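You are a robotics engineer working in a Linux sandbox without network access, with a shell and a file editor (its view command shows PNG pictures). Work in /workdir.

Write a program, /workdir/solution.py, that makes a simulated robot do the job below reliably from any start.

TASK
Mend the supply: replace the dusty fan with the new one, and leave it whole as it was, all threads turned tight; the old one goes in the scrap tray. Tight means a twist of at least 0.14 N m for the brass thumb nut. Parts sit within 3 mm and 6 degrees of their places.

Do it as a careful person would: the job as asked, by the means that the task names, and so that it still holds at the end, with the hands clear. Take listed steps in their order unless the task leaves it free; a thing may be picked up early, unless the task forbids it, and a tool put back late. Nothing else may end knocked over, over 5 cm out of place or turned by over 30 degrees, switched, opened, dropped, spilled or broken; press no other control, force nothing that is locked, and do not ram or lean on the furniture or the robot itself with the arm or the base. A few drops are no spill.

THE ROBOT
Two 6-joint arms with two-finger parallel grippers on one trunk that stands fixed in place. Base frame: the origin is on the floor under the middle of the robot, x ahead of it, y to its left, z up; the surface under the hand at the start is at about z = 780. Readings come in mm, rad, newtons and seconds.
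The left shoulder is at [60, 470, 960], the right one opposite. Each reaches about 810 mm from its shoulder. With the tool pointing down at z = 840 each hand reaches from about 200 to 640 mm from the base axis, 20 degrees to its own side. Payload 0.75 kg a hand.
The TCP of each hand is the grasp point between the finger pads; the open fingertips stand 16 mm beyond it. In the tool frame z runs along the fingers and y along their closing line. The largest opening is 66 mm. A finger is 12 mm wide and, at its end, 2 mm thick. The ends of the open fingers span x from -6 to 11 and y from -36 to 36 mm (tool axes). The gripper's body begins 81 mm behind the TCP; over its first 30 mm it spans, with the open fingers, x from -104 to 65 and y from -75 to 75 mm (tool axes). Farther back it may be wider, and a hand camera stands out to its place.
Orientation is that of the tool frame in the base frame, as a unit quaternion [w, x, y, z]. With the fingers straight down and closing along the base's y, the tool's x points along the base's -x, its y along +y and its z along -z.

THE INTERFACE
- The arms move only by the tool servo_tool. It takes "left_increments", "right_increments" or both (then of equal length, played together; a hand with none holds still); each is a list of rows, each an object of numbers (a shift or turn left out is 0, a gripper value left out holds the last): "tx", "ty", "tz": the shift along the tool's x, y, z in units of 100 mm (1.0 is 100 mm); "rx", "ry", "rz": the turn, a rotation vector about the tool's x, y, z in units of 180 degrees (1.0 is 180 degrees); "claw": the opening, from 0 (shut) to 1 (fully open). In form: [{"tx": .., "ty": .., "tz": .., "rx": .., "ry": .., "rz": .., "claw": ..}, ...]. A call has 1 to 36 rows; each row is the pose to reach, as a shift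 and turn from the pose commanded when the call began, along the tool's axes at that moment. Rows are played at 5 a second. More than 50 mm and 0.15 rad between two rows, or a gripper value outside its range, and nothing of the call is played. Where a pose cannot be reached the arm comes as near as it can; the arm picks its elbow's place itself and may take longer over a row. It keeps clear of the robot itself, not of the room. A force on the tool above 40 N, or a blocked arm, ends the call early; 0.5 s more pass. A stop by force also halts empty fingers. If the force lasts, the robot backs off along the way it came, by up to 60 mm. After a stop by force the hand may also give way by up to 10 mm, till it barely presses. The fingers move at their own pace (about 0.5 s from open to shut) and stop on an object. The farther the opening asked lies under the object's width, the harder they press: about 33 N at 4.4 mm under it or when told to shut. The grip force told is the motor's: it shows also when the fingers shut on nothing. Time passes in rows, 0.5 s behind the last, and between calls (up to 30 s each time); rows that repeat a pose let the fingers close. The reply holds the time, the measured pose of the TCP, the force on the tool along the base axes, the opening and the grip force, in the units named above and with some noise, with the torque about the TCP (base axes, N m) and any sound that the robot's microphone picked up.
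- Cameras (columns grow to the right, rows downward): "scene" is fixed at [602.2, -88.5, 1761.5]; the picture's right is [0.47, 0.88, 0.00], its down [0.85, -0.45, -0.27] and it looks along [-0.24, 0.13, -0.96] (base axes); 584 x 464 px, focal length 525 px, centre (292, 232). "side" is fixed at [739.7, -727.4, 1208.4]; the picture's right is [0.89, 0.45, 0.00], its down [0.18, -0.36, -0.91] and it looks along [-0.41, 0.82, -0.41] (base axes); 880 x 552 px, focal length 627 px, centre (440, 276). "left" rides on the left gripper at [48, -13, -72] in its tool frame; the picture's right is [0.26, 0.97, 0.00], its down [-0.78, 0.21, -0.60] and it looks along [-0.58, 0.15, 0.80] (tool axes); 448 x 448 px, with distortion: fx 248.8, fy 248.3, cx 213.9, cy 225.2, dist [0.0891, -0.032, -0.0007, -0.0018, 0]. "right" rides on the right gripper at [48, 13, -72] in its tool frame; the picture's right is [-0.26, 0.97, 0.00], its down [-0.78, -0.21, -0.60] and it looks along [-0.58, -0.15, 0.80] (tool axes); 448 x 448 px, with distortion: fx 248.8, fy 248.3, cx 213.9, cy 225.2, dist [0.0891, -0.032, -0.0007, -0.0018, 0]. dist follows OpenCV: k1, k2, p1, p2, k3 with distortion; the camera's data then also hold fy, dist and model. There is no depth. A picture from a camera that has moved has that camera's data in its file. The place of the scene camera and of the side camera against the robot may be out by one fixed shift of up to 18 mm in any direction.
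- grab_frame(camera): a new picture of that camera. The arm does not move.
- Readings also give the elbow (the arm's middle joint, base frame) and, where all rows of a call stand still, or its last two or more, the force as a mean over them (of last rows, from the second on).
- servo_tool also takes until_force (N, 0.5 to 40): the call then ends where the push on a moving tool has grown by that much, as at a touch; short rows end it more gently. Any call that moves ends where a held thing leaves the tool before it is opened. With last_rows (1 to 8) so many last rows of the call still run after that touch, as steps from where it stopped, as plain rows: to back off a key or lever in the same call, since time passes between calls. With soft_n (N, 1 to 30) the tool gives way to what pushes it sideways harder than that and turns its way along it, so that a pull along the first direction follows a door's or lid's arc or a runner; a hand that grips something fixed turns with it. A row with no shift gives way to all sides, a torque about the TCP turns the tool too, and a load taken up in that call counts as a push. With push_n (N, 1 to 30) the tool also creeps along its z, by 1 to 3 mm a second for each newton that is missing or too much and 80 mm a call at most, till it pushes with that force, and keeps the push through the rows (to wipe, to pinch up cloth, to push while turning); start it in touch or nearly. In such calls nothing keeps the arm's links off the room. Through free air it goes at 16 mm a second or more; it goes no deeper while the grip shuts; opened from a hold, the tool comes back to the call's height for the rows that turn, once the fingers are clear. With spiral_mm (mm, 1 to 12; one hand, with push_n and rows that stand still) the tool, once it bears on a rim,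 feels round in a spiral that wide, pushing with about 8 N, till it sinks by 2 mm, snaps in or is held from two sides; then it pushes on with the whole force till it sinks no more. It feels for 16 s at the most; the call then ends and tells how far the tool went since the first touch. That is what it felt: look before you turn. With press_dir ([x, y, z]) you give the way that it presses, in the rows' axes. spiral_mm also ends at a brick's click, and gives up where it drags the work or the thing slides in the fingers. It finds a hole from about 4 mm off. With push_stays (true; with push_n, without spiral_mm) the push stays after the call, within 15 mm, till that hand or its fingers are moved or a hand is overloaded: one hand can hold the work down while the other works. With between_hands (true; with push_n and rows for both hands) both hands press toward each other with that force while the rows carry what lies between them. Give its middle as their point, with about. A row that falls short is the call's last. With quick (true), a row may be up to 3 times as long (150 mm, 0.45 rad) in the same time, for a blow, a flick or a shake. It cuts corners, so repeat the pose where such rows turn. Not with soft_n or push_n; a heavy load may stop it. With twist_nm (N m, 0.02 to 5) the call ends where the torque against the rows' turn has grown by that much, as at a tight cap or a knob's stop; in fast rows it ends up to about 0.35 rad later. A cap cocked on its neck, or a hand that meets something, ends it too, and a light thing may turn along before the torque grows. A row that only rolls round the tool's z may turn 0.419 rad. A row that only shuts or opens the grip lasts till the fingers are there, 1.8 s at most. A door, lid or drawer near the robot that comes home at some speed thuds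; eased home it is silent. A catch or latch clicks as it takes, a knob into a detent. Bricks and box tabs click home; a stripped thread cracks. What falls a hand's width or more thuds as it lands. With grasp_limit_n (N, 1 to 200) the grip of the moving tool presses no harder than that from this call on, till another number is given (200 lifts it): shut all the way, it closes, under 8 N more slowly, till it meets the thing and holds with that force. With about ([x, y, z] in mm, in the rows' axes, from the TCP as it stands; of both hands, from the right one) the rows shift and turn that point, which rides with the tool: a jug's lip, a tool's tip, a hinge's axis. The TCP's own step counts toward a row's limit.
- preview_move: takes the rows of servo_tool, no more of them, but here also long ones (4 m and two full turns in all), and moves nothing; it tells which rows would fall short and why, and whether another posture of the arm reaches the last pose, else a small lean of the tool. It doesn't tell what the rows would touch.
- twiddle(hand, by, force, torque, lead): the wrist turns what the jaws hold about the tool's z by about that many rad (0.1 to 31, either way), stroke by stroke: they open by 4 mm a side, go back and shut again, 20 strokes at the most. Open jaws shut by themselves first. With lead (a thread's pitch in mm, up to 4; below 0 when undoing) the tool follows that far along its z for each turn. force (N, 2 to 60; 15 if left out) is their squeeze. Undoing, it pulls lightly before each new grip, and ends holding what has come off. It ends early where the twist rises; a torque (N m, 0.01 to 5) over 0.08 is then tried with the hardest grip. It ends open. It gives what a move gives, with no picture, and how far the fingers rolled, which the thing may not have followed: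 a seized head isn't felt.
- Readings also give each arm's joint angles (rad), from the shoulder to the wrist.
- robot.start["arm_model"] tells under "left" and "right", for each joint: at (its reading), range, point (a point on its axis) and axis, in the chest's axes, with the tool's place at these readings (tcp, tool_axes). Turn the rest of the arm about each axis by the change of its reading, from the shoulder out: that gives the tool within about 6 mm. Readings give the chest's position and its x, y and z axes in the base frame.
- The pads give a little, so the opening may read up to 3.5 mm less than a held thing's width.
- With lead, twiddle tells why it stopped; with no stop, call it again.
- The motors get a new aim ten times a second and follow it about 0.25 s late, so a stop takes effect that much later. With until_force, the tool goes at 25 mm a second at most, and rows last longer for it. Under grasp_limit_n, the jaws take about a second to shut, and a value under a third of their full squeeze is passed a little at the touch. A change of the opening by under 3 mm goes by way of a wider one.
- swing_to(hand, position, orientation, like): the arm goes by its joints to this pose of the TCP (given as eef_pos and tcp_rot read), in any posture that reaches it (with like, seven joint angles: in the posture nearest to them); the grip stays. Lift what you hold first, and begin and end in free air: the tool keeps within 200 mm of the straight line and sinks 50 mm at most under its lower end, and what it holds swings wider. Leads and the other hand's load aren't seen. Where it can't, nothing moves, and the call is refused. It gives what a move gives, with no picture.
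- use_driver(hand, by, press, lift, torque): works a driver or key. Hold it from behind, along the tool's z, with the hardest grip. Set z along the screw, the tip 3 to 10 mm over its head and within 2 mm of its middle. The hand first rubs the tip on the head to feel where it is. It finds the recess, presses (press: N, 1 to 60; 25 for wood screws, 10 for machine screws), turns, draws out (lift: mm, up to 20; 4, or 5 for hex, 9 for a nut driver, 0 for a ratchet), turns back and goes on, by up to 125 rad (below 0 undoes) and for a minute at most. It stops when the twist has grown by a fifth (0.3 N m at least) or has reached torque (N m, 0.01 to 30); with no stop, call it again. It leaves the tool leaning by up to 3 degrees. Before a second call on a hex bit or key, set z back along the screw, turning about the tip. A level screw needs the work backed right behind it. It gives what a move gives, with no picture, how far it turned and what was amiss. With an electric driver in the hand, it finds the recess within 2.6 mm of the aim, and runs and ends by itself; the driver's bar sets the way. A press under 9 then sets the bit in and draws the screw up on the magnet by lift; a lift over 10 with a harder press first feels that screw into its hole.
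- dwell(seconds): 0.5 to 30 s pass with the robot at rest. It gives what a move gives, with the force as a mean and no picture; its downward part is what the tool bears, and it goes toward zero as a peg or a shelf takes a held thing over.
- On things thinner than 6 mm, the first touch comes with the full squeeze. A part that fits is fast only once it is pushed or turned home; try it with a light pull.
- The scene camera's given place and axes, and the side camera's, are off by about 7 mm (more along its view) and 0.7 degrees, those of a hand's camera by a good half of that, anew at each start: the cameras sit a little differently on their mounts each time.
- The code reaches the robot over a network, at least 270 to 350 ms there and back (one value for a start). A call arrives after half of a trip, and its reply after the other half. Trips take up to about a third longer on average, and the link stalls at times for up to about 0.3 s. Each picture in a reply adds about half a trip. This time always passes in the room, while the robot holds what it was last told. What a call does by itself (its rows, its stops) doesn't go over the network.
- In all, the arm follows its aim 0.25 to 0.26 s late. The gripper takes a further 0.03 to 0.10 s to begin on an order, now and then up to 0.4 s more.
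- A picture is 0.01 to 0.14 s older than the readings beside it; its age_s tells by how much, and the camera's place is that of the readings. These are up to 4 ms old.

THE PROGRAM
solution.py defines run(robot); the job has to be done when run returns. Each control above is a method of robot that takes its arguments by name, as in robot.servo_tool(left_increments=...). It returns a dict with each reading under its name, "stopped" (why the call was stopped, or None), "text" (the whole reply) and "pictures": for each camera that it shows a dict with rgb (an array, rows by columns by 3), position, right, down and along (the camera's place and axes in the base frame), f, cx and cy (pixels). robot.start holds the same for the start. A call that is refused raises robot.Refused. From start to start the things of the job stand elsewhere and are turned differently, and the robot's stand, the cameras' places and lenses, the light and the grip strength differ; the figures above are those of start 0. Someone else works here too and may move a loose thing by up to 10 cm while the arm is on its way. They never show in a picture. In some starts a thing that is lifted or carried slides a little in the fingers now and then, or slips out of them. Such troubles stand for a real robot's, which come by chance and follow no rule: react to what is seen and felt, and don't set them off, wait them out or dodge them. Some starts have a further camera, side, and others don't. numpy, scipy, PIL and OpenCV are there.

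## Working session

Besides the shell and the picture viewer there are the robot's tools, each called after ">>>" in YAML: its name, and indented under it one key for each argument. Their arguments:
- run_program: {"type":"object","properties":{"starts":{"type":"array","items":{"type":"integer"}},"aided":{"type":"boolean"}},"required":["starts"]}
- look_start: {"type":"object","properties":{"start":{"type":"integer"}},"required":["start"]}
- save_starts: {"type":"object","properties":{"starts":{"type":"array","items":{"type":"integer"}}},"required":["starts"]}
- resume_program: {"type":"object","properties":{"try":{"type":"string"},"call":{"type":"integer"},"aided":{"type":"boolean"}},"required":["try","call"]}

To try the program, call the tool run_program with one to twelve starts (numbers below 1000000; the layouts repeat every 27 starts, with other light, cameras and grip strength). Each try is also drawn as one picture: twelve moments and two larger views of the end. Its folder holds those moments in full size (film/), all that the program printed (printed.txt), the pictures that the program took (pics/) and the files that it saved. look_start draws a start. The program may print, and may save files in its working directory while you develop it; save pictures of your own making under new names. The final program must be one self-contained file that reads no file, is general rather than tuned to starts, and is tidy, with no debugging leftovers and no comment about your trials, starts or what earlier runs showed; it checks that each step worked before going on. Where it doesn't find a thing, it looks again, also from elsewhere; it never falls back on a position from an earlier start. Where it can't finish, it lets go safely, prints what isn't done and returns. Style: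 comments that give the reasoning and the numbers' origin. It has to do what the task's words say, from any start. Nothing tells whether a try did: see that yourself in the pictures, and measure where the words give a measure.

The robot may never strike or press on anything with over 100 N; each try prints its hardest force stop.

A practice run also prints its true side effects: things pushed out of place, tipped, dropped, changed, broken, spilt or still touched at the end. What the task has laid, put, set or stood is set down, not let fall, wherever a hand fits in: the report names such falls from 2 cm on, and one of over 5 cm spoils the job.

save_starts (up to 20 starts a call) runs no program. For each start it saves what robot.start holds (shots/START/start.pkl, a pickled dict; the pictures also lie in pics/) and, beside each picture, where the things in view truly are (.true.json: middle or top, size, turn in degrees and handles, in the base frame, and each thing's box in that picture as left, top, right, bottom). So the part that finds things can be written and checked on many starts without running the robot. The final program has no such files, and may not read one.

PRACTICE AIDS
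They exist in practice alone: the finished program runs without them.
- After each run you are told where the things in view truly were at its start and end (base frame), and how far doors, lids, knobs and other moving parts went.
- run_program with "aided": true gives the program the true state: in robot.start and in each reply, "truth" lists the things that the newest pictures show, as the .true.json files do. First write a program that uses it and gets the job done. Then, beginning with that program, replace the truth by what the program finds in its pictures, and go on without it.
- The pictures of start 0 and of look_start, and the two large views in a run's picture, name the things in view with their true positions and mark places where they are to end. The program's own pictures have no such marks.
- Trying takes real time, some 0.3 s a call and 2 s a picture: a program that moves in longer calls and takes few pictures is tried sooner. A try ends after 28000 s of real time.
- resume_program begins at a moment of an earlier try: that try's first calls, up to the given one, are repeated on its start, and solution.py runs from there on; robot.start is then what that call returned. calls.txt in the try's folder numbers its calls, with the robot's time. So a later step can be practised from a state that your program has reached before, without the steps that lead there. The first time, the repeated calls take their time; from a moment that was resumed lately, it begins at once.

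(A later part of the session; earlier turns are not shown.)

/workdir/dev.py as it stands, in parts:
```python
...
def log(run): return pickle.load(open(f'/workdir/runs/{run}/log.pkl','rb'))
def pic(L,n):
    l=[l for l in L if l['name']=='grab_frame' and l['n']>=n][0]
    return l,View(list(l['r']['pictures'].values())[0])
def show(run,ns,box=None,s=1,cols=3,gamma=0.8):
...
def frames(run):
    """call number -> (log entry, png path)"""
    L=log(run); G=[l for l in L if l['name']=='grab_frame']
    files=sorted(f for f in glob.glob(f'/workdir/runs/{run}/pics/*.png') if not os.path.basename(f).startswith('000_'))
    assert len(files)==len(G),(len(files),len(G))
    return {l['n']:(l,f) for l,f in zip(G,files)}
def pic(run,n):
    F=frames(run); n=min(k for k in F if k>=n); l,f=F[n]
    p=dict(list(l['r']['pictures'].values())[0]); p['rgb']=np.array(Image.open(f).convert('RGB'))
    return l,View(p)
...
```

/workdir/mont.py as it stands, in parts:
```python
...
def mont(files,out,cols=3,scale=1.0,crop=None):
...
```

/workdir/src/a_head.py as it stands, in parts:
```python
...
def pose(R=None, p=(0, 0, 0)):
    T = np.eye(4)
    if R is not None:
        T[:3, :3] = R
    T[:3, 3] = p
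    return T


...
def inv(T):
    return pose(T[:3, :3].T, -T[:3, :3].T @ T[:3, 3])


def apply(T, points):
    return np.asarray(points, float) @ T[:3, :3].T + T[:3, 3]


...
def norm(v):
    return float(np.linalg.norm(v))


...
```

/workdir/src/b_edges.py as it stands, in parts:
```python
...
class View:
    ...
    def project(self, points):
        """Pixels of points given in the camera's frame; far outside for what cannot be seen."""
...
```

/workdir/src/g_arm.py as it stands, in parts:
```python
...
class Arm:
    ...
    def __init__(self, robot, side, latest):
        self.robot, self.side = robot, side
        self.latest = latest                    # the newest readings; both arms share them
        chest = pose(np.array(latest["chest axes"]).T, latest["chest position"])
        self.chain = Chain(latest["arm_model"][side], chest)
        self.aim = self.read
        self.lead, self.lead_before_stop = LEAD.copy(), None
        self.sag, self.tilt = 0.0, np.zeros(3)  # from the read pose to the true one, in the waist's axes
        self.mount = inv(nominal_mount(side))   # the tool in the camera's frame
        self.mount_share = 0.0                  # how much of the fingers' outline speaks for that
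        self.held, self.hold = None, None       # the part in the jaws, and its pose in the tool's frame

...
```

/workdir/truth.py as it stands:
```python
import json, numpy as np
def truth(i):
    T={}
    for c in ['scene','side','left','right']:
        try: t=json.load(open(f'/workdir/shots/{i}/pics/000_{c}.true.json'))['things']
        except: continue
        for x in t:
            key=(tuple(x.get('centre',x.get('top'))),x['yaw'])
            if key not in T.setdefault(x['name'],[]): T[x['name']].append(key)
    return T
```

```bash
cd /workdir; sed -n 60,116p src/c_models.py; sed -n 1,32p src/c_models.py | grep -E "^[A-Z_, ]+ =" ; cat > t90.py <<'EOF'
from dev import *
import collections
for d in sorted(glob.glob('runs/02[0128]_*')+glob.glob('runs/013_start69')):
    run=d[5:]
    try: L=log(run)
    except Exception: continue
    seen=collections.OrderedDict()
    for l in L:
        if l['name']=='grab_frame':
            for t in l['r'].get('truth',[]):
                if (t.get('tilt') or 0)>12 and 'centre' in t and t['centre'][2]<875 and any(k in t['name'] for k in('nut','fan')):
                    seen.setdefault((t['name'][-9:],tuple(np.round(np.array(t['centre'])/3)*3),round(t['tilt']/3)*3),[]).append(l['n'])
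    for k,v in seen.items():
        if len(v)>=3: print(run,k[0],[int(x) for x in k[1]],k[2],len(v),v[0],v[-1])
EOF
python3 t90.py
```

```text
    facing = np.sum((eye - rim.points) * rim.across, 1) > 0
    return rim.where(~facing).joined(foot.where(facing), np.eye(4), "outline")


def frame_edges(edges, z, bore):
    """Adds what fans and guard share: a round opening and four corner holes in a top at this height."""
    for x in (-20, 20):
        for y in (-20, 20):
            edges.circle("holes", (x, y, z), 2.5, LIGHTER, 10)
    return edges.circle("holes", (0, 0, z), bore, LIGHTER, 56)


def fan_edges(eye, tint):
    """The frame, which differs from the wood by this tint, and the round label on the hub."""
    edges = outline(eye, (24.85, 24.85), FAN_HEIGHT, -tint, 2.5, 1.5)
    edges.contrast[edges.points[:, 2] == 0] = ANY       # the walls fade to grey at their foot
    return frame_edges(edges, FAN_HEIGHT, 22.95).circle("label", (0, 0, FAN_HEIGHT - 0.5), 10.5, -LIGHTER, 28)


def guard_edges(eye):
    """The frame and the grille: two rings and a cross of bars.

    Beyond an edge of the grille the eye sees either its wall, which is darker, or whatever lies
    under the guard.  Where it sees only a sliver of wall, the two edges run into each other."""
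    edges = frame_edges(Edges(), GUARD_HEIGHT, 22.3)
    for radius in (11.5, 17.5):
        for side in (-1, 1):
            edges.circle("grille", (0, 0, GUARD_HEIGHT - 0.3), radius + 0.7 * side, -side * LIGHTER, 32)
    edges = edges.where(np.abs(edges.points[:, :2]).min(1) > 2.0)
    for along, across in (np.eye(3)[[0, 1]], np.eye(3)[[1, 0]]):
        for far in (-20.3, -14.5, -8.5, 8.5, 14.5, 20.3):
            for side in (-1, 1):
                middle = far * along + 0.85 * side * across + (0, 0, GUARD_HEIGHT - 0.3)
                edges.add("grille", middle[None], along, side * across, -LIGHTER, 0.3)
    wall = -np.sum(unit(eye - edges.points) * edges.across, 1) * np.sign(edges.contrast[:, 0])
    edges.contrast[wall < 0.03] = ANY
    edges = edges.where((wall < 0.03) | (wall > 0.15))
    return edges.joined(outline(eye, (24.85, 24.85), GUARD_HEIGHT, ANY, 2.5, 1.5), np.eye(4), "outline")


def nut_edges(eye, held=False):
    """The outline of a thumb nut's head, and its hole, as seen from the point eye.

    The knurled head has a mean radius of 9.7 mm and stands on a collar of 4 mm.  From nearly
    straight above, the wall is a mere sliver, and the top's rim is the outline all round."""
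    edges = Edges().circle("outline", (0, 0, NUT_HEIGHT - 0.4), 9.7, ANY, 64, 0.45)
    if norm(eye[:2]) > 0.25 * eye[2]:
        near, low = unit([eye[0], eye[1], 0]), Edges().circle("outline", (0, 0, 4.0), 9.7, ANY, 64, 0.45)
        edges = edges.where(edges.across @ near < 0.2).joined(low.where(low.across @ near > 0.3), np.eye(4), "outline")
    if held:        # light then comes through the hole, and it hardly shows
        return edges.circle("outline", (0, 0, NUT_HEIGHT), 2.1, ANY, 16, 0.5)
    return edges.circle("holes", (0, 0, NUT_HEIGHT), 2.1, LIGHTER, 24, 0.4)


def tray_edges(eye):
    return outline(eye, TRAY_HALF, TRAY_HEIGHT, -REDDER, 5, 10)

FULL_GAP = 66.0                 # the gripper's largest opening
TABLE_Z = 780.0                 # the table's top, from the robot's description
LID_HEIGHT = 50.0
LID_HALF = (75.0, 43.0)
SEAT = np.array([25.0, 0.0, 0.0])                           # where the fan's middle belongs
STUDS = np.array([[5.0, -20.0, 0.0], [45.0, 20.0, 0.0]])    # through two opposite corners of the fan
STUD_HEIGHT = 35.0
HALF = 25.0                                                 # of the side of a fan and of the guard
FAN_HEIGHT, GUARD_HEIGHT, NUT_HEIGHT = 20.0, 7.0, 14.0
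NUT_RADIUS = 10.0
NUT_SEATED, NUT_FREE = 27.0, 31.0       # a nut's underside over the lid: on the guard, and at the thread's start
TRAY_HALF, TRAY_HEIGHT, TRAY_FLOOR = (65.0, 55.0), 28.0, 4.0
013_start69 thumb nut [372, 138, 789] 90 141 59 486
020_start0 thumb nut [312, -255, 789] 90 14 322 353
020_start24 thumb nut [345, -135, 789] 90 87 73 316
020_start6 thumb nut [405, 288, 786] 180 14 189 221
021_start0 thumb nut [279, -9, 786] 180 6 55 66
021_start0 thumb nut [327, 30, 786] 180 44 68 192
021_start0 thumb nut [159, -126, 54] 180 3 186 192
021_start12 thumb nut [555, -39, 789] 90 39 71 168
021_start15 thumb nut [801, -273, 789] 90 57 56 195
021_start15 fan guard [510, -48, 783] 180 27 130 195
021_start15 dusty fan [414, -66, 855] 90 6 183 195
021_start20 thumb nut [303, -21, 864] 180 6 50 62
021_start41 thumb nut [420, -57, 864] 180 6 129 141
021_start9 thumb nut [411, 111, 864] 180 6 59 71
022_start116 thumb nut [462, -93, 867] 90 92 471 730
022_start118 dusty fan [438, -87, 789] 180 34 168 264
022_start121 thumb nut [324, -12, 837] 180 93 43 308
022_start122 thumb nut [429, -48, 867] 90 33 72 162
022_start122 thumb nut [531, -153, 798] 90 173 179 643
022_start126 thumb nut [495, -60, 789] 90 91 46 269
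022_start127 thumb nut [393, -144, 789] 90 72 446 660
028_start140 fan guard [504, -171, 801] 144 88 323 563
```

```bash
cd /workdir; cat > t91.py <<'EOF'
from dev import *
cases=[]
for run in '013_start69 020_start0 020_start24 020_start6 021_start0 021_start12 021_start20 021_start41 021_start9 022_start116 022_start121 022_start122 022_start126 022_start127'.split():
    try: F=frames(run)
    except Exception as e: print(run,e); continue
    for n,(l,f) in F.items():
        side,p=list(l['r']['pictures'].items())[0]
        if side=='scene': continue
        for t in l['r'].get('truth',[]):
            if 'nut' in t['name'] and (t.get('tilt') or 0)>60 and 'centre' in t:
                C=pose(np.array([p['right'],p['down'],p['along']]).T,p['position']); q=apply(inv(C),t['centre'])
                if q[2]>0 and abs(q[0]/q[2])<.75 and -0.8<q[1]/q[2]<0.1 and norm(q)<260: cases.append(dict(run=run,n=n,t=t,C=C,q=q,side=side))
pickle.dump(cases,open('askewnuts.pkl','wb')); print(len(cases)); print(cases[0]['t'])
import collections
print(collections.Counter((c['run'],round(c['t']['tilt']/90)*90) for c in cases))
rng=np.random.default_rng(0); ims=[]
groups=collections.defaultdict(list)
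for c in cases: groups[(c['run'],round(c['t']['tilt']/90),round(c['t']['centre'][2]/10))].append(c)
for k,G in groups.items():
    for c in [G[i] for i in rng.permutation(len(G))[:3]]:
        v=pic(c['run'],c['n'])[1]; u=v.project(c['q']); im=(255*v.rgb[:,:,::-1]**0.8).astype('u1')
        r=int(26*250/norm(c['q'])); im=cv2.getRectSubPix(im,(2*r,2*r),tuple(map(float,u))); im=cv2.resize(im,(160,160),interpolation=cv2.INTER_CUBIC)
        cv2.putText(im,f"{c['run'][-3:]} {c['n']} t{c['t']['tilt']} d{norm(c['q']):.0f}",(2,12),0,.4,(0,255,0)); ims.append(im)
mont.mont(ims[:45],'v/m.png',9,1)
EOF
python3 t91.py
```

```text
253
{'name': 'brass thumb nut', 'centre': [373.0, 138.0, 790.0], 'size': [20.0, 20.0, 14.0], 'yaw': -76.0, 'tilt': 90, 'foot_top_z': [780.0, 800.0]}
Counter({('022_start116', 90): 42, ('022_start121', 180): 36, ('022_start127', 90): 35, ('022_start122', 90): 33, ('021_start0', 180): 22, ('020_start24', 90): 20, ('013_start69', 90): 14, ('020_start0', 90): 12, ('020_start6', 180): 12, ('021_start12', 90): 12, ('021_start20', 180): 4, ('021_start41', 180): 4, ('021_start9', 180): 4, ('022_start126', 90): 3})
```

View /workdir/v/m.png

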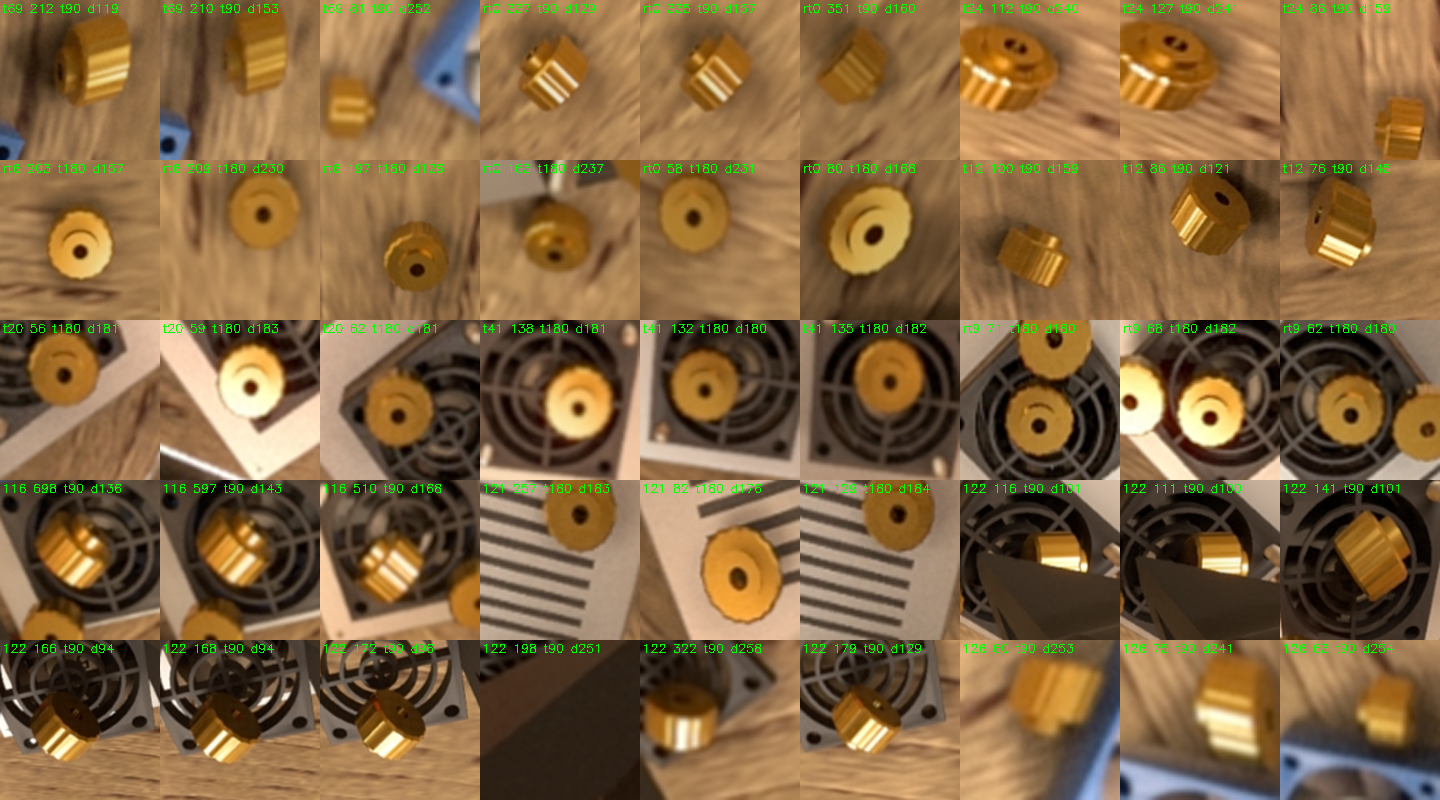

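```bash
cd /workdir; cp -r src src_029; sed -n 1,23p src/b_edges.py; sed -n 37,48p src/b_edges.py; sed -n 58,160p src/b_edges.py; sed -n 33,60p src/c_models.py; cat src/f_scene.py
```

```text
# ---------------------------------------------------------------------------------------------
# Pictures, and fitting the known edges of a thing to them
# ---------------------------------------------------------------------------------------------

def shades(rgb):
    """Colours without their brightness, so that shadows do not count.  The 0.05 calms the grain in the dark."""
    return rgb / (rgb.sum(-1, keepdims=True) + 0.05)


class View:
    """One picture with its lens, and the camera's pose as the robot gives it."""

    def __init__(self, picture):
        self.rgb = np.asarray(picture["rgb"], np.float32) / 255
        self.height, self.width = self.rgb.shape[:2]
        self.f = np.array([picture["f"], picture.get("fy") or picture["f"]], float)
        self.centre = np.array([picture["cx"], picture["cy"]], float) - 0.5     # counted from a pixel's middle
        dist = picture.get("dist")
        self.dist = np.zeros(5) if dist is None else np.asarray(dist, float)
        u, _, vt = np.linalg.svd(np.stack([picture[k] for k in ("right", "down", "along")], 1))
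        self.given = pose(u @ vt, picture["position"])

    def shows(self, pixels, hidden, margin=1.0):
        """Which pixels lie in the picture and not under the mask hidden, if there is one."""
        free = True if hidden is None else self.sample(pixels, hidden.astype(np.float32)) < 0.01
        return self.inside(pixels, margin) & free

    def sample(self, pixels, image=None):
        """Colours at an array of pixels whose last axis is (column, row)."""
        image = self.rgb if image is None else image
        grid = np.clip(pixels, -1e4, 1e4).astype(np.float32).reshape(pixels.shape[0], -1, 2)
        values = cv2.remap(image, grid, None, cv2.INTER_LINEAR, borderMode=cv2.BORDER_REPLICATE)
        return values.reshape(pixels.shape[:-1] + image.shape[2:])

# How the colour changes across an edge, towards its normal, as weights of red, green and blue.
ANY = np.zeros(3)
LIGHTER = np.ones(3) / np.sqrt(3)
BLUER = unit([-1, 0, 1])
REDDER = unit([0.5, -1, 0])


class Edges:
    """Points on a thing's edges.  Each has the edge's direction, its normal, its contrast, and the
    mm by which the picture's edge may differ from it (rough)."""

    def __init__(self):
        self.points, self.along, self.across, self.contrast = (np.zeros((0, 3)) for _ in range(4))
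        self.group, self.rough = np.zeros(0, "U8"), np.zeros(0)

    def add(self, group, points, along, across, contrast, rough=0.0):
        for name, new in (("points", points), ("along", along), ("across", across), ("contrast", contrast)):
            setattr(self, name, np.vstack([getattr(self, name), np.broadcast_to(new, points.shape)]))
        self.group = np.append(self.group, [group] * len(points))
        self.rough = np.append(self.rough, np.broadcast_to(rough, len(points)))
        return self

    def line(self, group, a, b, across, contrast, step, rough=0.0):
        a, b = np.asarray(a, float), np.asarray(b, float)
        count = max(1, round(norm(b - a) / step))
        part = (np.arange(count)[:, None] + 0.5) / count
        return self.add(group, a + part * (b - a), unit(b - a), across, contrast, rough)

    def circle(self, group, centre, radius, contrast, count, rough=0.3):
        angle = (np.arange(count) + 0.5) * 2 * np.pi / count
        out = np.stack([np.cos(angle), np.sin(angle), 0 * angle], 1)
        return self.add(group, centre + radius * out, np.cross([0, 0, 1], out), out, contrast, rough)

    def rectangle(self, group, centre, half_x, half_y, contrast, step, corner):
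        """Four sides that leave out so many mm at each corner, where they are rounded."""
        x, y = np.eye(3)[:2]
        for out, along, far, half in ((x, y, half_x, half_y), (y, x, half_y, half_x)):
            for side in (-1, 1):
                middle = centre + side * far * out
                self.line(group, middle - (half - corner) * along, middle + (half - corner) * along,
                          side * out, contrast, step, 0.3)
        return self

    def where(self, keep):
        part = Edges()
        for name in vars(part):
            setattr(part, name, getattr(self, name)[keep])
        return part

    def joined(self, other, T, group):
        """These edges with those of another thing that lies at T."""
        R = T[:3, :3].T
        return self.where(slice(None)).add(group, apply(T, other.points), other.along @ R, other.across @ R,
                                           other.contrast, other.rough)

    def in_picture(self, view, T):
        """Pixels and unit normals in the picture, for the thing at T in the camera's frame."""
        points = apply(T, self.points)
        pixels = view.project(points)
        along = unit(view.project(points + 0.1 * self.along @ T[:3, :3].T) - pixels)
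        across = view.project(points + 0.1 * self.across @ T[:3, :3].T) - pixels
        normals = along[:, ::-1] * [1, -1]
        return pixels, normals * np.where(np.sum(normals * across, 1) < 0, -1, 1)[:, None]

    def visible(self, view, T, hidden=None):
        return self.where(view.shows(view.project(apply(T, self.points)), hidden, 3))


def edge_strength(view, edges, pixels, normals, offsets):
    """How well the picture shows each edge, at some offsets (px) along the edge's normal.

    The step in colour is taken over 1.5 px, about the lenses' blur, as a mean over 3 px of the edge."""
    along = normals[:, ::-1] * [1, -1]
    grid = (pixels[:, None, None, None] + offsets[:, None, None, None] * normals[:, None, None, None]
            + np.array([-0.75, 0.75])[:, None, None] * normals[:, None, None, None]
            + np.array([-1.0, 0, 1])[:, None] * along[:, None, None, None])
    colours = view.sample(grid)
    step = colours[:, :, 1].mean(2) - colours[:, :, 0].mean(2)
    drift = colours[:, :, :, 2].mean(2) - colours[:, :, :, 0].mean(2)
    signed = np.einsum("nsc,nc->ns", step, edges.contrast)
    strength = np.where(edges.contrast.any(1)[:, None], signed, np.linalg.norm(step, axis=2))
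    # An edge that runs across the expected one, such as the wood's grain, counts for less.
    return strength - 0.5 * np.linalg.norm(drift, axis=2), strength


def match_edges(view, edges, T, reach, least=0.02):
    """For each point the best edge within reach (px): its pixel, the normal, and if there is one.

    A step under least is the camera's grain.  A parabola through the peak places the edge between pixels."""
    pixels, normals = edges.in_picture(view, T)
    reach = np.broadcast_to(reach, len(pixels))[:, None]
    most = int(2 * reach.max()) + 1
    offsets = np.arange(-most, most + 1) / 2
    quality, strength = edge_strength(view, edges, pixels, normals, offsets)
    before, middle, after = strength[:, :-2], strength[:, 1:-1], strength[:, 2:]
    peaks = (middle >= before) & (middle > after) & (quality[:, 1:-1] > least) & (np.abs(offsets[1:-1]) <= reach)
    score = np.where(peaks, quality[:, 1:-1] / (1 + (offsets[1:-1] / reach) ** 2), 0)
    best = score.argmax(1)
    a, b, c = (v[np.arange(len(best)), best] for v in (before, middle, after))
    offset = offsets[1:-1][best] + 0.25 * (a - c) / np.minimum(a - 2 * b + c, -1e-6)
    return pixels + offset[:, None] * normals, normals, score.max(1) > 0


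    return np.array([(radius * np.cos(a), radius * np.sin(a), z) for a in angle for z in (z0, z1)]) + centre


LID_TINT = unit([-0.2, 0.1, 1])     # the grey lid less the wood


def lid_edges():
    """Eight slots of 2.4 x 56 mm, four screws and the rim.  The rim is rounded, and the light
    decides where its edge appears, to about 0.5 mm."""
    edges = Edges()
    for side, end in ((-1, "slot end"), (1, "fan end")):
        for x in np.arange(-66, -23, 6):
            edges.line("slot", (x + side * 1.2, -26, 0), (x + side * 1.2, 26, 0), (side, 0, 0), LIGHTER, 6.5)
            edges.line("marks", (x - 0.6, side * 28, 0), (x + 0.6, side * 28, 0), (0, side, 0), LIGHTER, 0.6, 0.1)
        for y in (-37, 37):
            edges.circle("marks", (side * 69, y, 0), 2.05, LIGHTER, 8, 0.5)
        edges.line("side", (-72, side * 42.15, -1.1), (72, side * 42.15, -1.1), (0, side, 0), -LID_TINT, 2.5, 0.6)
        edges.line(end, (side * 74.15, -40, -1.1), (side * 74.15, 40, -1.1), (side, 0, 0), -LID_TINT, 2.5, 0.45)
    return edges


LID = lid_edges()


def outline(eye, half, height, contrast, step, corner):
    """A box's outline against what lies behind it: its foot where a wall faces the eye, else its rim."""
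    rim, foot = (Edges().rectangle("outline", np.array([0, 0, z]), *half, contrast, step, corner) for z in (height, 0))
    facing = np.sum((eye - rim.points) * rim.across, 1) > 0

# ---------------------------------------------------------------------------------------------
# The overview from the scene camera: good to about 25 mm, enough to aim a hand camera
# ---------------------------------------------------------------------------------------------

CELL = 2.5      # mm; about a pixel of the scene camera.  The map spans what the arms can reach.
MAP_X, MAP_Y = np.meshgrid(np.arange(150, 850, CELL), np.arange(-600, 600, CELL))


def table_map(view, height):
    """The picture redrawn on the level plane at this height over the table, and which cells it shows."""
    pixels = view.project(apply(inv(view.given), np.stack([MAP_X, MAP_Y, 0 * MAP_X + TABLE_Z + height], -1)))
    return view.sample(pixels), view.inside(pixels)


def within(x, y, half_x, half_y):
    return (np.abs(x) < half_x) & (np.abs(y) < half_y)


def supply_pattern(x, y):
    """In blue light the grey lid is bright, its slots less so, the wood dim and the fan dark."""
    return np.select([within(x - SEAT[0], y, 26, 26), within(x + 45, y, 22, 28), within(x, y, *LID_HALF)],
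                     [0.25, 0.75, 1.0], 0.45)


def fan_pattern(x, y):
    """The new fan's frame is blue, its blades and hub only half as much so."""
    return within(x, y, HALF, HALF) * np.where(np.hypot(x, y) > 21, 1.0, 0.5)


def tray_pattern(x, y):
    return within(x, y, *TRAY_HALF) * 1.0


def best_match(image, pattern, half, period, least):
    """Where a pattern shows most strongly with a correlation of at least this much, or None.

    The pattern reaches half (mm) from its middle and repeats after period (degrees).  Faint things
    in the wood can correlate as well as the real one, so the contrast counts too."""
    count = int(half / CELL)
    x, y = np.meshgrid(*[np.arange(-count, count + 1) * CELL] * 2)
    best = (0, None)
    for yaw in np.radians(np.arange(0, period, 4)):
        c, s = np.cos(yaw), np.sin(yaw)
        template = cv2.GaussianBlur(pattern(c * x + s * y, c * y - s * x).astype(np.float32), (0, 0), 0.7)
        likeness = cv2.matchTemplate(image, template, cv2.TM_CCOEFF_NORMED)
        strength = cv2.matchTemplate(image, template, cv2.TM_CCOEFF) * (likeness > least) * likeness ** 4
        row, column = np.array(np.unravel_index(strength.argmax(), strength.shape)) + count
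        if strength.max() > best[0]:
            best = (strength.max(), flat(MAP_X[row, column], MAP_Y[row, column], TABLE_Z, yaw))
    return best[1]


def supply_in_scene(view):
    place = best_match(table_map(view, LID_HEIGHT)[0][..., 2].copy(), supply_pattern, 90, 360, 0.55)
    return None if place is None else place @ shift(0, 0, LID_HEIGHT)


def new_fan_in_scene(view):
    shade = shades(table_map(view, FAN_HEIGHT)[0])
    return best_match(shade[..., 2] - shade[..., 0], fan_pattern, 40, 90, 0.6)


def tray_in_scene(view):
    shade = shades(table_map(view, 20)[0])
    return best_match(shade[..., 0] - shade[..., 1], tray_pattern, 90, 180, 0.6)


def best_stretch(votes):
    """The run of cells whose votes add up to the most, less the 4 by which the grain is blurred."""
    total = np.concatenate([[0], np.cumsum(votes)])
    end = (total - np.minimum.accumulate(total)).argmax()
    return slice(total[:end + 1].argmin() + 4, end - 4)


def bare_table(view):
    """For each cell of the map, the distance (mm) to anything that is not bare table.

    The middle of the map is mostly table, and gives its colour and grain.  The floor has nearly the
    wood's colour, but under half of its grain.  The table stands square to the robot."""
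    rgb, seen = table_map(view, 0)
    light = np.log(rgb.sum(2) + 0.05)
    grain = np.abs(cv2.GaussianBlur(light, (0, 0), 0.7) - cv2.GaussianBlur(light, (0, 0), 2))
    grain = cv2.medianBlur(np.clip(grain * 2000, 0, 255).astype(np.uint8), 11)
    shade = cv2.GaussianBlur(shades(rgb), (0, 0), 1.5)
    middle = seen & within(MAP_X - 500, MAP_Y, 130, 280)
    brown = seen & (np.linalg.norm(shade - np.median(shade[middle], 0), axis=2) < 0.06)
    votes = seen * ((brown & (grain > 0.5 * np.median(grain[middle & brown]))) - 0.5)
    columns = best_stretch(votes.sum(0))
    rows = best_stretch(votes[:, columns].sum(1))
    bare = np.zeros(brown.shape, np.uint8)
    bare[rows, columns] = brown[rows, columns]
    return cv2.distanceTransform(np.pad(cv2.medianBlur(bare, 5), 1), cv2.DIST_L2, 5)[1:-1, 1:-1] * CELL
```

```bash
cd /workdir && cmp solution.py solution_029.py && echo same && diff -rq src src_029 && echo src_same; wc -l solution.py src/*; ./lint.sh 2>&1 | tail -20
```

```text
same
src_same
  2217 solution.py
   102 src/a_head.py
   265 src/b_edges.py
   152 src/c_models.py
    80 src/d_parts.py
    95 src/e_lid.py
    93 src/f_scene.py
    65 src/g_0kin.py
   380 src/g_arm.py
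   168 src/h_bench.py
   274 src/i_hands.py
   539 src/j_job.py
     4 src/z_run.py
  4434 total
undefined attrs {'sum'}
undefined names {'collections', 'itertools', 'trouble', 'contextlib', 'np', 'cv2', 'refusal', 'Rotation'}
unused {'run'}
```

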